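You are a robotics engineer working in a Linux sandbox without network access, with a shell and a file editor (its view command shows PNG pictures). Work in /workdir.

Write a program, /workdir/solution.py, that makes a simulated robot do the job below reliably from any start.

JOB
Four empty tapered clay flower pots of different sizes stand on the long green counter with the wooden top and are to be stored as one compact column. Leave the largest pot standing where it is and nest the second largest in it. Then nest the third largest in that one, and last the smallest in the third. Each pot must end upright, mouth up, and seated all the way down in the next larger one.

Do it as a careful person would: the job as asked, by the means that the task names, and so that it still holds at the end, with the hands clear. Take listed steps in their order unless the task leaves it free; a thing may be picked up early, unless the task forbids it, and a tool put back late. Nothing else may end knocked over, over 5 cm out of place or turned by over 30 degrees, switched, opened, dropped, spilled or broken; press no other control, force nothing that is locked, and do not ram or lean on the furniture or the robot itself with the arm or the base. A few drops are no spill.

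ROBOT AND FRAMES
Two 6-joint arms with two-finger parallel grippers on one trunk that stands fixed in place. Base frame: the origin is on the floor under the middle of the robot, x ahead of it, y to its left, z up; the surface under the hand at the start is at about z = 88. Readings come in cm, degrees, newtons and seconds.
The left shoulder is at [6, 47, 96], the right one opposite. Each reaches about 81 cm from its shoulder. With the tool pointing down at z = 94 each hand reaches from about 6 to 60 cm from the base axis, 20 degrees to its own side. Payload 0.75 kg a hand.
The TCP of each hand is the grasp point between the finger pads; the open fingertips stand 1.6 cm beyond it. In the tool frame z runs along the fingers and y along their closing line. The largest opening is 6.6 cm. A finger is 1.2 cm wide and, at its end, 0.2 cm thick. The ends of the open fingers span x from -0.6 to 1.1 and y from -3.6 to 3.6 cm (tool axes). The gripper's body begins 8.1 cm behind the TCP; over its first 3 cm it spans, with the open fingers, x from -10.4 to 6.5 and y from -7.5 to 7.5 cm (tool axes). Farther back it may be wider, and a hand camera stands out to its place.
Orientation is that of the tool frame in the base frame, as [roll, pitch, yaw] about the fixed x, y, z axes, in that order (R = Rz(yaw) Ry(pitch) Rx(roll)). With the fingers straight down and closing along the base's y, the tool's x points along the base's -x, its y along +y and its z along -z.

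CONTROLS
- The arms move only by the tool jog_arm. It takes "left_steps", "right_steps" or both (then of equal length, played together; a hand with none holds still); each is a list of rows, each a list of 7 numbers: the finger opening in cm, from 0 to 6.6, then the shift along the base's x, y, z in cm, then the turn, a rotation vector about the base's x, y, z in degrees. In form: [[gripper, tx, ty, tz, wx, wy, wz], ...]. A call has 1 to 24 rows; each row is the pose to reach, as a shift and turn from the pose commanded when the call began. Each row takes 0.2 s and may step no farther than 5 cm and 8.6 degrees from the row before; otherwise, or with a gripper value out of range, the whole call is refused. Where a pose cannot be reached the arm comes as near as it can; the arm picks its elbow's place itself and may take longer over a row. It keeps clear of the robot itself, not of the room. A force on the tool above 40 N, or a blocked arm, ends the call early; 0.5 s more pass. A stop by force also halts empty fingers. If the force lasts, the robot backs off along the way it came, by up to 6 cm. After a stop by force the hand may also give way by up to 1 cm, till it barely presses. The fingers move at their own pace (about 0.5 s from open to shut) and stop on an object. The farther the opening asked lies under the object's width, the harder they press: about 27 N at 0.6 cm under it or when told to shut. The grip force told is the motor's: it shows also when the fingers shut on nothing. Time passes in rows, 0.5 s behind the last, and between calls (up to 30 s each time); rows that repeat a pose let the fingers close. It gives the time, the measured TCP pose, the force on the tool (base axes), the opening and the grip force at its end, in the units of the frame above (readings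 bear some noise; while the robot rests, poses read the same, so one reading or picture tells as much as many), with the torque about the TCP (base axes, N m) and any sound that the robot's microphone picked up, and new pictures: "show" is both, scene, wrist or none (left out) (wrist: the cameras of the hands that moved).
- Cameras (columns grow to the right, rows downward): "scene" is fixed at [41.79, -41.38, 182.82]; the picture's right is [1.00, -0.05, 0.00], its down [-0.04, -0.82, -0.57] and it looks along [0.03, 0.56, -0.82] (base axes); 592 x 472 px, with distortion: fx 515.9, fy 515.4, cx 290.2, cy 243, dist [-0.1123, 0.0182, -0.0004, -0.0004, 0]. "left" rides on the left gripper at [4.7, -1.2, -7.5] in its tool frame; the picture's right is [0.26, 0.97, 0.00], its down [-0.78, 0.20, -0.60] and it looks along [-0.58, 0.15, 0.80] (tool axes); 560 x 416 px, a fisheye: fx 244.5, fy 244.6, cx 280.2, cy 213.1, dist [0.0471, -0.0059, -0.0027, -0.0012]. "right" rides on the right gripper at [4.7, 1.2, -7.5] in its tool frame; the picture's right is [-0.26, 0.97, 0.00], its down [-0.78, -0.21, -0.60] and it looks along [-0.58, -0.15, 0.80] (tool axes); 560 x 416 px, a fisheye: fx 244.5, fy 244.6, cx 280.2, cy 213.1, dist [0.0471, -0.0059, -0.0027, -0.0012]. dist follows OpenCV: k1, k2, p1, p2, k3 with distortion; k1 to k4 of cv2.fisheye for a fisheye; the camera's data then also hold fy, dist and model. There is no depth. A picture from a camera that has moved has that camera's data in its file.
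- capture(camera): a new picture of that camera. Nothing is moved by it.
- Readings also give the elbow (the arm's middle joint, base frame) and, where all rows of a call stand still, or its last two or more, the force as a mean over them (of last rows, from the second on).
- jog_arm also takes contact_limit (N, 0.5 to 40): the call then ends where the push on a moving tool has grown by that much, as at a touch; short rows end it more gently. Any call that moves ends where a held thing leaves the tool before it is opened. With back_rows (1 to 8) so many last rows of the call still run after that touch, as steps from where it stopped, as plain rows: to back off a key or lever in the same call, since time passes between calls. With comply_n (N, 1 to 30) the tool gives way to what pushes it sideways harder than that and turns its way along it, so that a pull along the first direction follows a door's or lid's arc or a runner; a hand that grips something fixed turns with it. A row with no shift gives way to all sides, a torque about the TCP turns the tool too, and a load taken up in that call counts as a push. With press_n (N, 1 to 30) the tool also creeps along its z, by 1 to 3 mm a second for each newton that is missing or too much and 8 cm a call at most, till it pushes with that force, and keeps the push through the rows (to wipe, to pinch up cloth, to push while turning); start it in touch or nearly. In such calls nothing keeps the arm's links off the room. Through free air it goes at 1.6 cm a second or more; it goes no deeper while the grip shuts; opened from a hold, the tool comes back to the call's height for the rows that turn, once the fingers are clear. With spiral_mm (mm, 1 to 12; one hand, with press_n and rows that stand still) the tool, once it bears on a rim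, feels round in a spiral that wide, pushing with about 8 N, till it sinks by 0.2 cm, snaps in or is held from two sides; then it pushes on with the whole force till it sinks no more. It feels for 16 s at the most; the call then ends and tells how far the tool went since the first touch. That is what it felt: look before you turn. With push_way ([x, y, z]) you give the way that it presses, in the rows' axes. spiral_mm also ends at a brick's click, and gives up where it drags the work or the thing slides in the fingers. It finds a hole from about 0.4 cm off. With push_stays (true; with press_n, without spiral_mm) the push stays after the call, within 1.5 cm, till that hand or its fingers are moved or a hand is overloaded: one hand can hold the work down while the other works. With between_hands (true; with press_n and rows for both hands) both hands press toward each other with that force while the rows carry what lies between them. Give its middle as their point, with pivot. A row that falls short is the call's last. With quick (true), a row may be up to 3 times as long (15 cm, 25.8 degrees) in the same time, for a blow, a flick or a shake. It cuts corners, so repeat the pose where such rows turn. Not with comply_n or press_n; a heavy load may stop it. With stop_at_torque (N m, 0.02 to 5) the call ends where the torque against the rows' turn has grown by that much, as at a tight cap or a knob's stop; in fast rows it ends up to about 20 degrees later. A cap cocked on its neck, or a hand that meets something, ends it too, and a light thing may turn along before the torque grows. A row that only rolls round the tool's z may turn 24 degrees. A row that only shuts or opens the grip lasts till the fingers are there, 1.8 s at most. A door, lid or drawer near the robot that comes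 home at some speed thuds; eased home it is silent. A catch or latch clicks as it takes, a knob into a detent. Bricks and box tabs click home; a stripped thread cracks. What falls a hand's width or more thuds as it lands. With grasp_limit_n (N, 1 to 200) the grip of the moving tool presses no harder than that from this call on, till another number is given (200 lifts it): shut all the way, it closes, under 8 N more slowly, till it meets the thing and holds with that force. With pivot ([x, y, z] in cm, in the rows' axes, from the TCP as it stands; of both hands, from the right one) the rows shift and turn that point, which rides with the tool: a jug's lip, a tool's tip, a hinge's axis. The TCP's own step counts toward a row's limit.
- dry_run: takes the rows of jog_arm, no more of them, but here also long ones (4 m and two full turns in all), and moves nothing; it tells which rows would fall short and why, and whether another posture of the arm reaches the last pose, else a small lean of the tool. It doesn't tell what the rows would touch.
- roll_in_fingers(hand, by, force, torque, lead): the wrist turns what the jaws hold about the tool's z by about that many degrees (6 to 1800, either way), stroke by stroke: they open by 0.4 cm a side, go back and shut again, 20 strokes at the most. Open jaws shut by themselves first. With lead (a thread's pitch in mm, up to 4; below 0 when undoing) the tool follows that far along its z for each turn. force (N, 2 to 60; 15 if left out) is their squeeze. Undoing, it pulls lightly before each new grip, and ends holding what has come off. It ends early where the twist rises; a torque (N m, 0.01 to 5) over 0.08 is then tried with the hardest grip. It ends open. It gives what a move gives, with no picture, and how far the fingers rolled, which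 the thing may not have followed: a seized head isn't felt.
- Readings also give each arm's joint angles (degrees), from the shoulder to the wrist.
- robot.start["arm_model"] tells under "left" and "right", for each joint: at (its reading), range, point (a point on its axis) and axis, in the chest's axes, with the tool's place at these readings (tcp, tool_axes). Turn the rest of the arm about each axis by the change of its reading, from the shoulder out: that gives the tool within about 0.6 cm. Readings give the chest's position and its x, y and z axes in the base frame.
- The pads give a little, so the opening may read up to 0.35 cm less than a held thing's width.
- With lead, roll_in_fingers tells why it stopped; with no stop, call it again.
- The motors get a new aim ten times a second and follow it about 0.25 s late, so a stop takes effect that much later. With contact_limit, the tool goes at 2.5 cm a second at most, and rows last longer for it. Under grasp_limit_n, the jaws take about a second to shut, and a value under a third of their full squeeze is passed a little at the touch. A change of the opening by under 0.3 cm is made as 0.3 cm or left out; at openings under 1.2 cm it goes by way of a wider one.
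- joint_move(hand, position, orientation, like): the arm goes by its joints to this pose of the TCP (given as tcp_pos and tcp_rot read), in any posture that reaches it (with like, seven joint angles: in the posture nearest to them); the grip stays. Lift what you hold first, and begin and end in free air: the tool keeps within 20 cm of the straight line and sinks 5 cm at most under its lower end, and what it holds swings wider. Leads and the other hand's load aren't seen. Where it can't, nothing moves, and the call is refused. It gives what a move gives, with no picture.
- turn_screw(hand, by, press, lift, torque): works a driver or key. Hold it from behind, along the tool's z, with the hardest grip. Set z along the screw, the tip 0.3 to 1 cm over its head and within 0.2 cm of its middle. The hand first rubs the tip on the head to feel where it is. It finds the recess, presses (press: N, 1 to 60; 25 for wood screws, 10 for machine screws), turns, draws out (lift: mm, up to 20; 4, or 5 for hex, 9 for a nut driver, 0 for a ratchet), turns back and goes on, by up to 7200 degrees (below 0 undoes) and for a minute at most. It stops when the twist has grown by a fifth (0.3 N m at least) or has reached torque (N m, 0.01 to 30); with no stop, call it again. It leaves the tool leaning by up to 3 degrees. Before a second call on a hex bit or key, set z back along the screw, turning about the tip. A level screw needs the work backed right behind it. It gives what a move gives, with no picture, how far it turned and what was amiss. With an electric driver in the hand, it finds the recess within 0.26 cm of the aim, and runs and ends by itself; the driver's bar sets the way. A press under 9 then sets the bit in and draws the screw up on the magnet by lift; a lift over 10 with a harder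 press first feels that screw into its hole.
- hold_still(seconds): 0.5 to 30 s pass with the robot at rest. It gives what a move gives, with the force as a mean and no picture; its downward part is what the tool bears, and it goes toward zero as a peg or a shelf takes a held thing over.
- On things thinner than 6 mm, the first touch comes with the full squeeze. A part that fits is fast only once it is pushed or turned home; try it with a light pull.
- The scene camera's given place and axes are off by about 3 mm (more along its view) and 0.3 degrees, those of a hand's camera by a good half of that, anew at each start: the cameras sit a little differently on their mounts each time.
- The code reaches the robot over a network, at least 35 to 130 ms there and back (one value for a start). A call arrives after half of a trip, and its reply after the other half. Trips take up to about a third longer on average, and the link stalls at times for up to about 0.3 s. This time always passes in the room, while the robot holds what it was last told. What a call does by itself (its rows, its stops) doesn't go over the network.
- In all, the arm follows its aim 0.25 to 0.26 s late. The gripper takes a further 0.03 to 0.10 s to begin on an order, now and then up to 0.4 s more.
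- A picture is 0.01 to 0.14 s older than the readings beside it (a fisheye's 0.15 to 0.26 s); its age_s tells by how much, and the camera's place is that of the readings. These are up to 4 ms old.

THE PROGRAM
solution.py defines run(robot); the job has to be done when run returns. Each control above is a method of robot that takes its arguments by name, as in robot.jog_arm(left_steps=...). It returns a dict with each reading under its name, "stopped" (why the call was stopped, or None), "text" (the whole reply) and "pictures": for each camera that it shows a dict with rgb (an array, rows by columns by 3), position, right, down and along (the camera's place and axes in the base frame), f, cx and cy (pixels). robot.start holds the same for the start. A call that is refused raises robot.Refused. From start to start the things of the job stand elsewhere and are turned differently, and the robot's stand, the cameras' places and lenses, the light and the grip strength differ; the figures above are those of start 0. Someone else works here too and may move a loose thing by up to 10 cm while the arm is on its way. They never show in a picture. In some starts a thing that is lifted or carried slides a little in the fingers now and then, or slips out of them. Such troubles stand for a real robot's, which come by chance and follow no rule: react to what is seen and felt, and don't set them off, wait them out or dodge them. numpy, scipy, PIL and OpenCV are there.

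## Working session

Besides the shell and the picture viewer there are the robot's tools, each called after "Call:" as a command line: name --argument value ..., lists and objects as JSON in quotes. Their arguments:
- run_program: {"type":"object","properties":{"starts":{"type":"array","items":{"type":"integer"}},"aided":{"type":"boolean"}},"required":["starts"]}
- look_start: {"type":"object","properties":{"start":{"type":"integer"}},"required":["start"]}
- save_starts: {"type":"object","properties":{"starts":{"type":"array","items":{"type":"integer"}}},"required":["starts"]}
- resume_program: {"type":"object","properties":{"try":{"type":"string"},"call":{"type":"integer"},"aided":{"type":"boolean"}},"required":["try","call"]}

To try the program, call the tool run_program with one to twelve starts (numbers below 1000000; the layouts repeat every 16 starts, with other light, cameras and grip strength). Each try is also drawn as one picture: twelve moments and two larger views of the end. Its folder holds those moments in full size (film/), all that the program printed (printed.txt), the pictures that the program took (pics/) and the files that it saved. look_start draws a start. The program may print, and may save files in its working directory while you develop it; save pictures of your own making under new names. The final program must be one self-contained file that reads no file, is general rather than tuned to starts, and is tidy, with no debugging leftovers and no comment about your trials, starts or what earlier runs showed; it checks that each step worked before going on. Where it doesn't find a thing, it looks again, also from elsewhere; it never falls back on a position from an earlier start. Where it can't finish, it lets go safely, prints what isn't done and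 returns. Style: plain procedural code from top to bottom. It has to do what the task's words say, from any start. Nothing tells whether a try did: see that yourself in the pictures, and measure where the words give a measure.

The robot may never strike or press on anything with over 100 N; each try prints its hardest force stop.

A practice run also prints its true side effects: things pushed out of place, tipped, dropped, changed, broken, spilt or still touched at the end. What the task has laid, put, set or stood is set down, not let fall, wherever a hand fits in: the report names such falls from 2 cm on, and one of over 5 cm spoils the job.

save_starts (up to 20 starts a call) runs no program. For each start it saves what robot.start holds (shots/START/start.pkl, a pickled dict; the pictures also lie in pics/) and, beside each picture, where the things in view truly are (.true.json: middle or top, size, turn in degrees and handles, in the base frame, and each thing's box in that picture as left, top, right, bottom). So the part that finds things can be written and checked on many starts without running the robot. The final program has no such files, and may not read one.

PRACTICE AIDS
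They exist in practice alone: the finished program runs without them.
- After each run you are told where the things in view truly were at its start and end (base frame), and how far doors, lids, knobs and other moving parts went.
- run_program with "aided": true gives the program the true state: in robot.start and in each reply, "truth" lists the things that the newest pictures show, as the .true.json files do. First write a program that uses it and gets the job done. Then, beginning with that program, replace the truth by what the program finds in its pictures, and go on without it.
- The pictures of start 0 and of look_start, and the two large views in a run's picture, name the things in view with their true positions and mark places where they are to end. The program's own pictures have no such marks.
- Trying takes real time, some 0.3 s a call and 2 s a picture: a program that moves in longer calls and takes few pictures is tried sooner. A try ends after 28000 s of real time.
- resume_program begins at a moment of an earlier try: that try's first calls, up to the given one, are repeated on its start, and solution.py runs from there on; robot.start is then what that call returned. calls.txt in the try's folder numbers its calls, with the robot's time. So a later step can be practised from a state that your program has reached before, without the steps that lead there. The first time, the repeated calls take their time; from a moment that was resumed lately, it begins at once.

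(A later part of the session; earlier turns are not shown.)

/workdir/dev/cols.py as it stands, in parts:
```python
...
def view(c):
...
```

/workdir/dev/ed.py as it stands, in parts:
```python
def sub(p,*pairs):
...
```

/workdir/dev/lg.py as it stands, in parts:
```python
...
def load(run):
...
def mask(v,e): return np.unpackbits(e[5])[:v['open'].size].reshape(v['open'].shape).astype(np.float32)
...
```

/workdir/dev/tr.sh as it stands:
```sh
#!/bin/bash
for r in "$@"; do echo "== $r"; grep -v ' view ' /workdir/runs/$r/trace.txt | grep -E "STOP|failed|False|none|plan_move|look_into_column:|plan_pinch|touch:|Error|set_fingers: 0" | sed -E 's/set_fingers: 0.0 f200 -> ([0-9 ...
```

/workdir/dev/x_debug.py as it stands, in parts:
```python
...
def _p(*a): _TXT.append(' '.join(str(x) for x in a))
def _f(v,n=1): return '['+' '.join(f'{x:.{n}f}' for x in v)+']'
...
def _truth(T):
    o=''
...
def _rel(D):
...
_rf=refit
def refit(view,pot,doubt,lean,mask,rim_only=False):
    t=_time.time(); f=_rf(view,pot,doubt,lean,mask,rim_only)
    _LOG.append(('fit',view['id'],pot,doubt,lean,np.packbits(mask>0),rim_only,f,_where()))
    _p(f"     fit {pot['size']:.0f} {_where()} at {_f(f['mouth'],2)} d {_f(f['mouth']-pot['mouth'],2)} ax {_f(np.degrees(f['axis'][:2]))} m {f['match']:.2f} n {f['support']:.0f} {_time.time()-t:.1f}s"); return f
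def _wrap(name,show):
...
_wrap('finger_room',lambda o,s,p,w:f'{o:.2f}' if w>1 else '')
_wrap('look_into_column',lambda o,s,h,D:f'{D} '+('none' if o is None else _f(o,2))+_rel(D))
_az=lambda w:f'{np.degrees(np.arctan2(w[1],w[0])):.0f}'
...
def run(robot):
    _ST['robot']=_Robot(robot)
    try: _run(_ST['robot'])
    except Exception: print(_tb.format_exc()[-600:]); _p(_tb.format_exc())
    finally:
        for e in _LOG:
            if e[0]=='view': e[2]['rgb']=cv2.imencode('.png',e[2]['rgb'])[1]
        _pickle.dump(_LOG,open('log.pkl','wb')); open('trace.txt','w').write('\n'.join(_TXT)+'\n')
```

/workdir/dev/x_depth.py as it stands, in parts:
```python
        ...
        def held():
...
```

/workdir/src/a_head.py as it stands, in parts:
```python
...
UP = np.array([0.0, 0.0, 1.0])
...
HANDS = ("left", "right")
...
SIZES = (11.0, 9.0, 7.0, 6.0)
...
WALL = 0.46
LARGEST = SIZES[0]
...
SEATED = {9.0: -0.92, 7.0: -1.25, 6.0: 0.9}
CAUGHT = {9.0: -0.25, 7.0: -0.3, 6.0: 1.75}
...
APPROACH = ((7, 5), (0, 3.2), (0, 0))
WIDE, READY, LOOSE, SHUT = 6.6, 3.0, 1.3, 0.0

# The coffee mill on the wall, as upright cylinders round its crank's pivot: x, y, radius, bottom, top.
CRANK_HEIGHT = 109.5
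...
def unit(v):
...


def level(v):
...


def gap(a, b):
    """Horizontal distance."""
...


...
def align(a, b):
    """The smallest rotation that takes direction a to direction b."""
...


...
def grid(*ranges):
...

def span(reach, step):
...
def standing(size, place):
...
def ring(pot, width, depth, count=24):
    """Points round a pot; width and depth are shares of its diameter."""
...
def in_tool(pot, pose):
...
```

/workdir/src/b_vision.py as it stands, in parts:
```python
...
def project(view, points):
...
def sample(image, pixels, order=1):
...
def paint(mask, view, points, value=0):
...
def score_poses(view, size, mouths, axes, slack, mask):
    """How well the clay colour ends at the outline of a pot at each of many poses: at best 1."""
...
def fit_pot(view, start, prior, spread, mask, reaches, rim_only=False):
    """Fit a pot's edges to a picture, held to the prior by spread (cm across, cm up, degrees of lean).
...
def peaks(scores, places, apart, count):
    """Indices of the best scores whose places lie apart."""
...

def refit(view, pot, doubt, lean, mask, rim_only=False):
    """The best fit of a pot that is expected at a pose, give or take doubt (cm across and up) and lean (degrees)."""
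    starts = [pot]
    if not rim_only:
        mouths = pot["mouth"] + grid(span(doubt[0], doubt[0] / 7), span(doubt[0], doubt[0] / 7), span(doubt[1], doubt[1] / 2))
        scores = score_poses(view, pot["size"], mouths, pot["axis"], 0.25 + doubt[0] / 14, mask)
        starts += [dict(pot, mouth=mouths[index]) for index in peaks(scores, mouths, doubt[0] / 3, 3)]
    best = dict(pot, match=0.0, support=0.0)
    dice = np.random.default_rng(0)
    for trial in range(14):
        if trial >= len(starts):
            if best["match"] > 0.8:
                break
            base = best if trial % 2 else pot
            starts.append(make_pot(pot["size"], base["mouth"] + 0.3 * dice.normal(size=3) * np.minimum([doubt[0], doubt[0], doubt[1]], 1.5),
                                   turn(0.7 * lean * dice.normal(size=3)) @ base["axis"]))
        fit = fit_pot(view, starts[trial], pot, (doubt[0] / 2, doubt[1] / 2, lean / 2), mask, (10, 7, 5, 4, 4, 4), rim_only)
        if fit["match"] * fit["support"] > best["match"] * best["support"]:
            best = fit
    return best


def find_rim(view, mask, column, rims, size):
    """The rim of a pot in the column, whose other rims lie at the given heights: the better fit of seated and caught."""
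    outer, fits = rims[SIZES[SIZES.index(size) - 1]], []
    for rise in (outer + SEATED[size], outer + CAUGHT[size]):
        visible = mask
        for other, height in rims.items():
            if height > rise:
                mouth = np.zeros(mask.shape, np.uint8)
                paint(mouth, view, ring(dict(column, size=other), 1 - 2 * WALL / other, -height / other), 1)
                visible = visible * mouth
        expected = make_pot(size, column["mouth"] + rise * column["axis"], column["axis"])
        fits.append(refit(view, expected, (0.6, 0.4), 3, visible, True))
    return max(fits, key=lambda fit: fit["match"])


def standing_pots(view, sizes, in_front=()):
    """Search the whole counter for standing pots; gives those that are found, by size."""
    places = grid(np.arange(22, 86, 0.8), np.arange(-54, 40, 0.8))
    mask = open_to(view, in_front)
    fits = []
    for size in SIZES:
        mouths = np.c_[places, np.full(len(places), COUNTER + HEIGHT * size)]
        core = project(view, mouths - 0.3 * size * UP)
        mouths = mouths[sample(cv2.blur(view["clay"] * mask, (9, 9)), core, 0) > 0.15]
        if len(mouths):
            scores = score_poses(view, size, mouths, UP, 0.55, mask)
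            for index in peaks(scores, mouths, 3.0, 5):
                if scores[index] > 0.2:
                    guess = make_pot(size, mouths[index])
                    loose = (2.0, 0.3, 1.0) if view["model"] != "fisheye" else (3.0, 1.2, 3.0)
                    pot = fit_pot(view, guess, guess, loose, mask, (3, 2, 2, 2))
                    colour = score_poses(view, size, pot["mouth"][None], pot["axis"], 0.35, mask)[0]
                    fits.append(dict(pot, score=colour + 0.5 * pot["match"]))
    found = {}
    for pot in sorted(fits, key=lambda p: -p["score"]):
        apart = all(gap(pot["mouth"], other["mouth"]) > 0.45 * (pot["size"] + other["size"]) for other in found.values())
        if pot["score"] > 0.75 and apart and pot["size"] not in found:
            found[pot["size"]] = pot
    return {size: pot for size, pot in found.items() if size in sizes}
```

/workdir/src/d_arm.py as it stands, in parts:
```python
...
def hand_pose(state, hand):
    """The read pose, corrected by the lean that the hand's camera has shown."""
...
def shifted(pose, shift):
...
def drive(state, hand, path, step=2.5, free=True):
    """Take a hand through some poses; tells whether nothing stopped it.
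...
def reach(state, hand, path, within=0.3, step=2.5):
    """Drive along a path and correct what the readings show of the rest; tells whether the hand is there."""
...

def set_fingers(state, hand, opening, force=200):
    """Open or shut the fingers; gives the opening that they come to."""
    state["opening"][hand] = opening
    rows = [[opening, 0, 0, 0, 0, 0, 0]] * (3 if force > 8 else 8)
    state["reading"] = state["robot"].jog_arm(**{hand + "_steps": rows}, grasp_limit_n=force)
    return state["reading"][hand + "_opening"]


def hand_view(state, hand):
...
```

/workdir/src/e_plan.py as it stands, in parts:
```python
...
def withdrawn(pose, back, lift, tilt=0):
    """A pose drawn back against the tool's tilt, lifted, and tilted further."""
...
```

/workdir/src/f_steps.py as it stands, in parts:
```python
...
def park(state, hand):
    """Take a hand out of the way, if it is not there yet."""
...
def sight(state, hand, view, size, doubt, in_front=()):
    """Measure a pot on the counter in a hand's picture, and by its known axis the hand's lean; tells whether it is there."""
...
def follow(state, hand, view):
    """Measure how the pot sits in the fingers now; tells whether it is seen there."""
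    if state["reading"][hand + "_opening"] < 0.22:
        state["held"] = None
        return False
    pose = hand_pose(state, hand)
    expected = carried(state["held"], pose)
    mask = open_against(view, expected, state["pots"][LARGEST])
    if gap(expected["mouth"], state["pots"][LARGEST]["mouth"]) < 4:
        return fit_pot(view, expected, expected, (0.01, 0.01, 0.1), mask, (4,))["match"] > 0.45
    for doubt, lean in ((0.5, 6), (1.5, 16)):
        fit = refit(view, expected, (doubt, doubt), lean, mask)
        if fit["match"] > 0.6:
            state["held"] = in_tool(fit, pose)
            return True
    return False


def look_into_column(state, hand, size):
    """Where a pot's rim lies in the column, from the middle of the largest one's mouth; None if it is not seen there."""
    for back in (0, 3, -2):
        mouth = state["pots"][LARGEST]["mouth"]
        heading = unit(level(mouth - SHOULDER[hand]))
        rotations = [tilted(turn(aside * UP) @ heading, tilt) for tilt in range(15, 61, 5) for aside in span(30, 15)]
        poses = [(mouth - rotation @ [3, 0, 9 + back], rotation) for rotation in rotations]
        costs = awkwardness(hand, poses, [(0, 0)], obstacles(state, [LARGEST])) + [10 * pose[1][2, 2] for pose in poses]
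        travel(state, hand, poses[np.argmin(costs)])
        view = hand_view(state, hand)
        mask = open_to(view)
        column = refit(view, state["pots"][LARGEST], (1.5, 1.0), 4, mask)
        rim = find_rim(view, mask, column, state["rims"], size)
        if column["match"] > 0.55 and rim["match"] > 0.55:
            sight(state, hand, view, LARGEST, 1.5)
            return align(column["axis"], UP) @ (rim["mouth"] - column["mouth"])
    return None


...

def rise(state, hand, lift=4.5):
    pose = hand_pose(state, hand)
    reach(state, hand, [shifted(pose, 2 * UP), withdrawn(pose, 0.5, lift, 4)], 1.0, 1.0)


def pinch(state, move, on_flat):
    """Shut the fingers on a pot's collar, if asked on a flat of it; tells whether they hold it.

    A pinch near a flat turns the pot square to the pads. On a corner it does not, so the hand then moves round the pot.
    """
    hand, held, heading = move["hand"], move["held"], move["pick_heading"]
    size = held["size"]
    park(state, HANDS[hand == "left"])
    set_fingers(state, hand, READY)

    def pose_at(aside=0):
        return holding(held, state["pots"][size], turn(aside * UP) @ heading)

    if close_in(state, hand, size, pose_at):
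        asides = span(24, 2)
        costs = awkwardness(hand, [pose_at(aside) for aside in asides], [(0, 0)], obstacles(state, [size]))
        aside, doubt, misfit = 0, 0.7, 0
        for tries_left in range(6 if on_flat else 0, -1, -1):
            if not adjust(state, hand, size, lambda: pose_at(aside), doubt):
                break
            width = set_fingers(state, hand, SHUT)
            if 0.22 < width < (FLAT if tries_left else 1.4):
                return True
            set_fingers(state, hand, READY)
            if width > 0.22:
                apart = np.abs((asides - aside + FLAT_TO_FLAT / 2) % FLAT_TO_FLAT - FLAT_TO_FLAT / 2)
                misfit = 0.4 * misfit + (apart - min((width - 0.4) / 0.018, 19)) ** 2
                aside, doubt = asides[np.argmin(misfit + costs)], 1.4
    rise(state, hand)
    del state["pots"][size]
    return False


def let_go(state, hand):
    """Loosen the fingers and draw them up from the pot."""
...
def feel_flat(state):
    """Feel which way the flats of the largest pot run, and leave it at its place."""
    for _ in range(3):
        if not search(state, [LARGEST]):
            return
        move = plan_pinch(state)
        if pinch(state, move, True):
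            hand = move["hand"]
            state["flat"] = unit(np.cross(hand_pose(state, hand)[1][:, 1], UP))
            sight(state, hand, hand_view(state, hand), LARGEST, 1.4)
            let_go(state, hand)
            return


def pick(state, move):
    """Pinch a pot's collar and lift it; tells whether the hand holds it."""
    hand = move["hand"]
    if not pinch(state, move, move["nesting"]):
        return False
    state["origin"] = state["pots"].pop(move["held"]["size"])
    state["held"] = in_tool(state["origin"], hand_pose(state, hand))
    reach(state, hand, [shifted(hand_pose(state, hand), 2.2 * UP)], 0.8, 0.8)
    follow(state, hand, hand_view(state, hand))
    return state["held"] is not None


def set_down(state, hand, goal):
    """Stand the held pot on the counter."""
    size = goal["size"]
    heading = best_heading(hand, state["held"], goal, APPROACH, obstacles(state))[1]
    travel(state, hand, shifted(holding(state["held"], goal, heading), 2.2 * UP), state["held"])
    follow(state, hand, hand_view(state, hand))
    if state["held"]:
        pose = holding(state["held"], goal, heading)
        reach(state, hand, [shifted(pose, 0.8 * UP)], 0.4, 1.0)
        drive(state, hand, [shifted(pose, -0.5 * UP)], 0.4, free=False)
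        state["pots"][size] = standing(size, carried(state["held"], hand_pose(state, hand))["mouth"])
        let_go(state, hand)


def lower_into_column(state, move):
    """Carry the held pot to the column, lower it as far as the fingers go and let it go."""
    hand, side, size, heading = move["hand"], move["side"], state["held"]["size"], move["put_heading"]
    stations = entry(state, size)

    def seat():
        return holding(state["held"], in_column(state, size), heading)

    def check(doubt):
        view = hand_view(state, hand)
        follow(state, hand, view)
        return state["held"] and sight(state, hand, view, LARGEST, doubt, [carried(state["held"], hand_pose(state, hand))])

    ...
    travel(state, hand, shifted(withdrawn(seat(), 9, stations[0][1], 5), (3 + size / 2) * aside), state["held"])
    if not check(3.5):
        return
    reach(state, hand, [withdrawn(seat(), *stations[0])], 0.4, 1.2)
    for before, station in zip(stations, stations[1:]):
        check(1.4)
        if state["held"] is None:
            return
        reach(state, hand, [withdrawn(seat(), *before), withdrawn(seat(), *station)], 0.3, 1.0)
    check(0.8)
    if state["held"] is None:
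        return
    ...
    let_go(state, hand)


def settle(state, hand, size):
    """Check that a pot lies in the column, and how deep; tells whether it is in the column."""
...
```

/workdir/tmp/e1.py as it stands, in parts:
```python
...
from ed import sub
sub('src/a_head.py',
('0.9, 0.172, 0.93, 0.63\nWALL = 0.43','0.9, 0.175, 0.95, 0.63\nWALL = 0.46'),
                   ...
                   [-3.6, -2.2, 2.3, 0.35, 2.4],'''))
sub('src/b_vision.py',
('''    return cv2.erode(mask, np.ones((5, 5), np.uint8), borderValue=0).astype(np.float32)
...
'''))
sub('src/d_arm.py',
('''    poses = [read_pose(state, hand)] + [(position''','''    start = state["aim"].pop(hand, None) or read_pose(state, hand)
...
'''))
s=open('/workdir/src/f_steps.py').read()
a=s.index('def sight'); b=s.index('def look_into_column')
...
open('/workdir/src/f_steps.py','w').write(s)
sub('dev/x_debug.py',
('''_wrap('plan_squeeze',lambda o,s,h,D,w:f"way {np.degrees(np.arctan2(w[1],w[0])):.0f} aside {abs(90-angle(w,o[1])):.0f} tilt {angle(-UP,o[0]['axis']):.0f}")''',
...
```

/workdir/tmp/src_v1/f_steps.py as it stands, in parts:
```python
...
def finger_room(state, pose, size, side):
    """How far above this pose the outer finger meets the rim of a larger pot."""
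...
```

View /workdir/tmp/a.png

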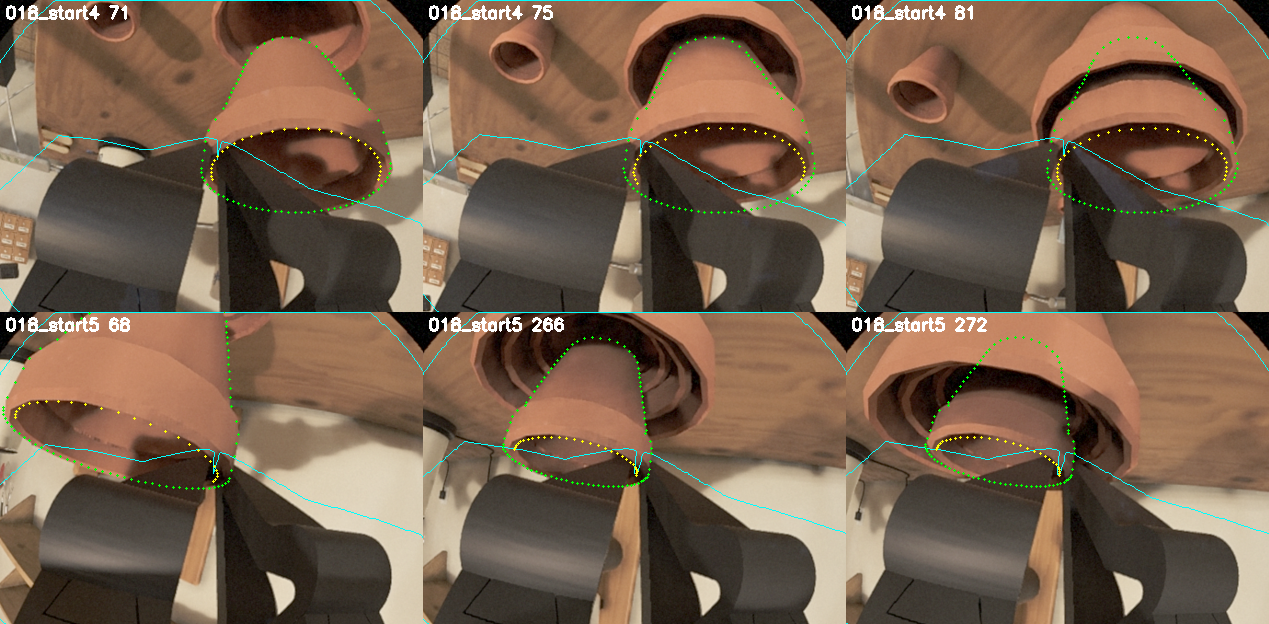

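```bash
cd /workdir; python - <<'E'
import sys; sys.path.insert(0,'dev')
from ed import sub
s=open('src/b_vision.py').read()
a=s.index('def find_rim'); b=s.index('def standing_pots')
s=s[:a]+'''def find_rim(view, mask, column, rims, size):
    """Where a pot's rim shows as a bright ring in the column, whose other rims lie at the given heights.

    Gives its height above the next larger rim, and how clear the ring is: at best 1.
    """
    outer = rims[SIZES[SIZES.index(size) - 1]]
    rises, scores = np.arange(SEATED[size] - 0.5, CAUGHT[size] + 0.5, 0.05), []
    for height in outer + rises:
        visible = mask
        for other, above in rims.items():
            if above > height + 0.1:
                mouth = np.zeros(mask.shape, np.uint8)
                paint(mouth, view, ring(dict(column, size=other), 1 - 2 * WALL / other, -above / other), 1)
                visible = visible * mouth
        rings = [project(view, ring(dict(column, size=size), 1 - (1.1 * WALL + inset) / size, -height / size, 72)) for inset in (0, -0.8, 0.8)]
        on_rim, *beside = (sample(view["light"], pixels) for pixels in rings)
        usable = sample(visible, rings[0], 0)
        scores.append(np.tanh((on_rim - beside) / 0.3).mean(0) @ usable / max(usable.sum(), 30))
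    return rises[np.argmax(scores)], max(scores)


'''+s[b:]
open('src/b_vision.py','w').write(s)
sub('src/b_vision.py',
('def refit(view, pot, doubt, lean, mask, rim_only=False):','def refit(view, pot, doubt, lean, mask):'),
('''    starts = [pot]
    if not rim_only:
        mouths = pot["mouth"] + grid(span(doubt[0], doubt[0] / 7), span(doubt[0], doubt[0] / 7), span(doubt[1], doubt[1] / 2))
        scores = score_poses(view, pot["size"], mouths, pot["axis"], 0.25 + doubt[0] / 14, mask)
        starts += [dict(pot, mouth=mouths[index]) for index in peaks(scores, mouths, doubt[0] / 3, 3)]
''','''    mouths = pot["mouth"] + grid(span(doubt[0], doubt[0] / 7), span(doubt[0], doubt[0] / 7), span(doubt[1], doubt[1] / 2))
    scores = score_poses(view, pot["size"], mouths, pot["axis"], 0.25 + doubt[0] / 14, mask)
    starts = [pot] + [dict(pot, mouth=mouths[index]) for index in peaks(scores, mouths, doubt[0] / 3, 3)]
'''),
('(10, 7, 5, 4, 4, 4), rim_only)','(10, 7, 5, 4, 4, 4))'))
sub('src/f_steps.py',
('''    if gap(expected["mouth"], state["pots"][LARGEST]["mouth"]) < 4:
        return fit_pot(view, expected, expected, (0.01, 0.01, 0.1), mask, (4,))["match"] > 0.45
    for doubt, lean in ((0.5, 6), (1.5, 16)):
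        fit = refit(view, expected, (doubt, doubt), lean, mask)
        if fit["match"] > 0.6:
''','''    over_column = gap(expected["mouth"], state["pots"][LARGEST]["mouth"]) < 4
    if over_column and fit_pot(view, expected, expected, (0.01, 0.01, 0.1), mask, (4,))["match"] > 0.45:
        return True
    for doubt, lean in ((0.4, 3),) if over_column else ((0.5, 6), (1.5, 16)):
        fit = refit(view, expected, (doubt, doubt), lean, mask)
        if fit["match"] > (0.75 if over_column else 0.6):
'''),
('''    """Where a pot's rim lies in the column, from the middle of the largest one's mouth; None if it is not seen there."""''',
 '''    """How far a pot's rim lies above the next larger one in the column; None if it is not seen there."""
    set_fingers(state, hand, READY)'''),
('''        column = refit(view, state["pots"][LARGEST], (1.5, 1.0), 4, mask)
        rim = find_rim(view, mask, column, state["rims"], size)
        if column["match"] > 0.55 and rim["match"] > 0.55:
            sight(state, hand, view, LARGEST, 1.5)
            return align(column["axis"], UP) @ (rim["mouth"] - column["mouth"])
''','''        outline = refit(view, state["pots"][LARGEST], (2.0, 1.0), 4, mask)
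        column = fit_pot(view, outline, outline, (0.5, 0.5, 0.7), mask, (3, 2, 2, 2), True)
        rise, score = find_rim(view, mask, column, state["rims"], size)
        sight(state, hand, view, LARGEST, 2.0)
        if outline["match"] > 0.55 and score > 0.43:
            return rise
'''),
('''    set_fingers(state, hand, READY)
    rim = look_into_column(state, hand, size)
    if rim is None:
        return False
    seated = rim[2] - outer < (SEATED[size] + CAUGHT[size]) / 2
''','''    rise = look_into_column(state, hand, size)
    if rise is None:
        return False
    seated = rise < (SEATED[size] + CAUGHT[size]) / 2
'''),
('def pinch(state, move, on_flat):','def pinch(state, move, on_flat, force):'),
('''            width = set_fingers(state, hand, SHUT)
            if 0.22''','''            state["origin"] = state["origin"] or state["pots"][size]
            width = set_fingers(state, hand, SHUT, force)
            if 0.22'''),
('''    size = held["size"]
    park(state, HANDS[hand == "left"])
''','''    size, state["origin"] = held["size"], None
    park(state, HANDS[hand == "left"])
'''),
('''        if pinch(state, move, True):
            hand = move["hand"]
            state["flat"] = unit(np.cross(hand_pose(state, hand)[1][:, 1], UP))
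            sight(state, hand, hand_view(state, hand), LARGEST, 1.4)
''','''        if pinch(state, move, True, LIGHTLY):
            hand = move["hand"]
            set_fingers(state, hand, SHUT)
            if sight(state, hand, hand_view(state, hand), LARGEST, 1.4) and gap(state["origin"]["mouth"], state["pots"][LARGEST]["mouth"]) > 0.8:
                back = level(state["origin"]["mouth"] - state["pots"][LARGEST]["mouth"])
                drive(state, hand, [shifted(hand_pose(state, hand), back)], 0.4, free=False)
                sight(state, hand, hand_view(state, hand), LARGEST, 1.4)
            state["flat"] = unit(np.cross(hand_pose(state, hand)[1][:, 1], UP))
'''),
('''move["nesting"]):
        return False
    state["origin"] = state["pots"].pop(move["held"]["size"])
    state["held"] = in_tool(state["origin"], hand_pose(state, hand))
''','''move["nesting"], FIRMLY):
        return False
    state["held"] = in_tool(state["pots"].pop(move["held"]["size"]), hand_pose(state, hand))
'''),
('''    if state["reading"][hand + "_opening"] < 0.22:
        state["held"] = None
        return False''','''    if state["reading"][hand + "_opening"] < 0.22:
        let_go(state, hand)
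        return False'''),
('''lower it as far as the fingers go and let it go."""''','''lower it as far as the fingers go and let it go; tells whether it got over the column."""'''),
('''    if not check(3.5):
        return
''','''    if not check(3.5):
        return False
'''),
('''        if state["held"] is None:
            return
        reach(state, hand, [withdrawn(seat(), *before)''','''        if state["held"] is None:
            return True
        reach(state, hand, [withdrawn(seat(), *before)'''),
('''    if state["held"] is None:
        return
    drive(state, hand, [shifted(seat(), max(finger_room(state, seat(), LOOSE), 0) * UP)], 0.4, free=False)
    let_go(state, hand)
''','''    if state["held"]:
        drive(state, hand, [shifted(seat(), max(finger_room(state, seat(), LOOSE), 0) * UP)], 0.4, free=False)
        let_go(state, hand)
    return True
'''),
('''        lower_into_column(state, move)
        if state["held"] is not None:
            set_down(state, move["hand"], state["origin"])
            del state["pots"][LARGEST]
        elif settle(state, move["hand"], size):
            return True
''','''        if lower_into_column(state, move) and settle(state, move["hand"], size):
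            return True
        if state["held"]:
            set_down(state, move["hand"], standing(size, state["origin"]["mouth"]))
            del state["pots"][LARGEST]
'''),
('''def rise(state, hand, lift=4.5):''','''def back_off(state, hand, lift=4.5):'''),
('    rise(state, hand)','    back_off(state, hand)'))
sub('src/d_arm.py',('def set_fingers(state, hand, opening, force=200):','def set_fingers(state, hand, opening, force=FIRMLY):'),('(3 if force > 8 else 8)','(8 if force == LIGHTLY else 3)'))
sub('src/a_head.py',('WIDE, READY, LOOSE, SHUT = 6.6, 3.0, 1.3, 0.0\n','WIDE, READY, LOOSE, SHUT = 6.6, 3.0, 1.3, 0.0\nLIGHTLY, FIRMLY = 3, 200\n'))
sub('dev/x_debug.py',('def refit(view,pot,doubt,lean,mask,rim_only=False):\n    t=_time.time(); f=_rf(view,pot,doubt,lean,mask,rim_only)','def refit(view,pot,doubt,lean,mask,rim_only=False):\n    t=_time.time(); f=_rf(view,pot,doubt,lean,mask)'),
("_wrap('look_into_column',lambda o,s,h,D:f'{D} '+('none' if o is None else _f(o,2))+_rel(D))","_wrap('look_into_column',lambda o,s,h,D:f'{D} '+('none' if o is None else f'{o:.2f}')+_rel(D))\n_wrap('find_rim',lambda o,*a:_f(o,2))"),
("    finally:\n","""    finally:
        T=robot.capture(camera='scene').get('truth'); _p('END',_truth(T))
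"""))
E
sed -i 's/f200 ->/f[0-9]+ ->/' dev/tr.sh
cat > dev/sm.py <<'E'
import pickle,sys,glob,re,numpy as np
for f in sorted(sum([glob.glob(f'/workdir/runs/{a}*/log.pkl') for a in sys.argv[1:]],[]),key=lambda f:(f.split('/')[-2][:3],int(f.split('start')[1].split('/')[0]))):
    L=pickle.load(open(f,'rb')); r=f.split('/')[-2]; T=open(f.replace('log.pkl','trace.txt')).read(); P={}; P0={}; jumps=[]
    for e in L:
        if e[0]=='view' and e[4]:
            for t in e[4]:
                if t['name']=='clay pot' and 'centre' in t: D=round(t['size'][0]); P[D]=t; P0.setdefault(D,t)
    z=' '.join(f"{D}:{P[D]['centre'][2]:.1f}"+('' if np.hypot(*(np.array(P[D]['centre'])-P[11]['centre'])[:2])<1 else '(out t%s)'%P[D]['tilt']) for D in(9,7,6) if D in P) if 11 in P else ''
    mv=f"{np.hypot(*(np.array(P[11]['centre'])-P0[11]['centre'])[:2]):.1f}cm {(P[11]['yaw']-P0[11]['yaw']+180)%360-180:.0f}deg" if 11 in P else ''
    c=lambda s:len(re.findall(s,T))
    ev={k:c(v) for k,v in dict(slip='left the tool;.*\|',force='force on the tool passed.*\|',reach='out of reach',sightF='sight: False',followF='follow: False',travelF='travel: failed',pinchF='pinch: False',none=r'column: \S+ none',err='Traceback').items() if c(v)}
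    print(r,f"L{int(r.split('start')[1])%16}",z,'col',mv,'pinches',c(r'set_fingers: 0.0'),'moves',c('plan_move'),ev or '',open(f.replace('log.pkl','printed.txt')).read().strip()[:80].replace('\n',' '))
E
python build.py dev/x_debug.py
```

```text
1156 lines
```

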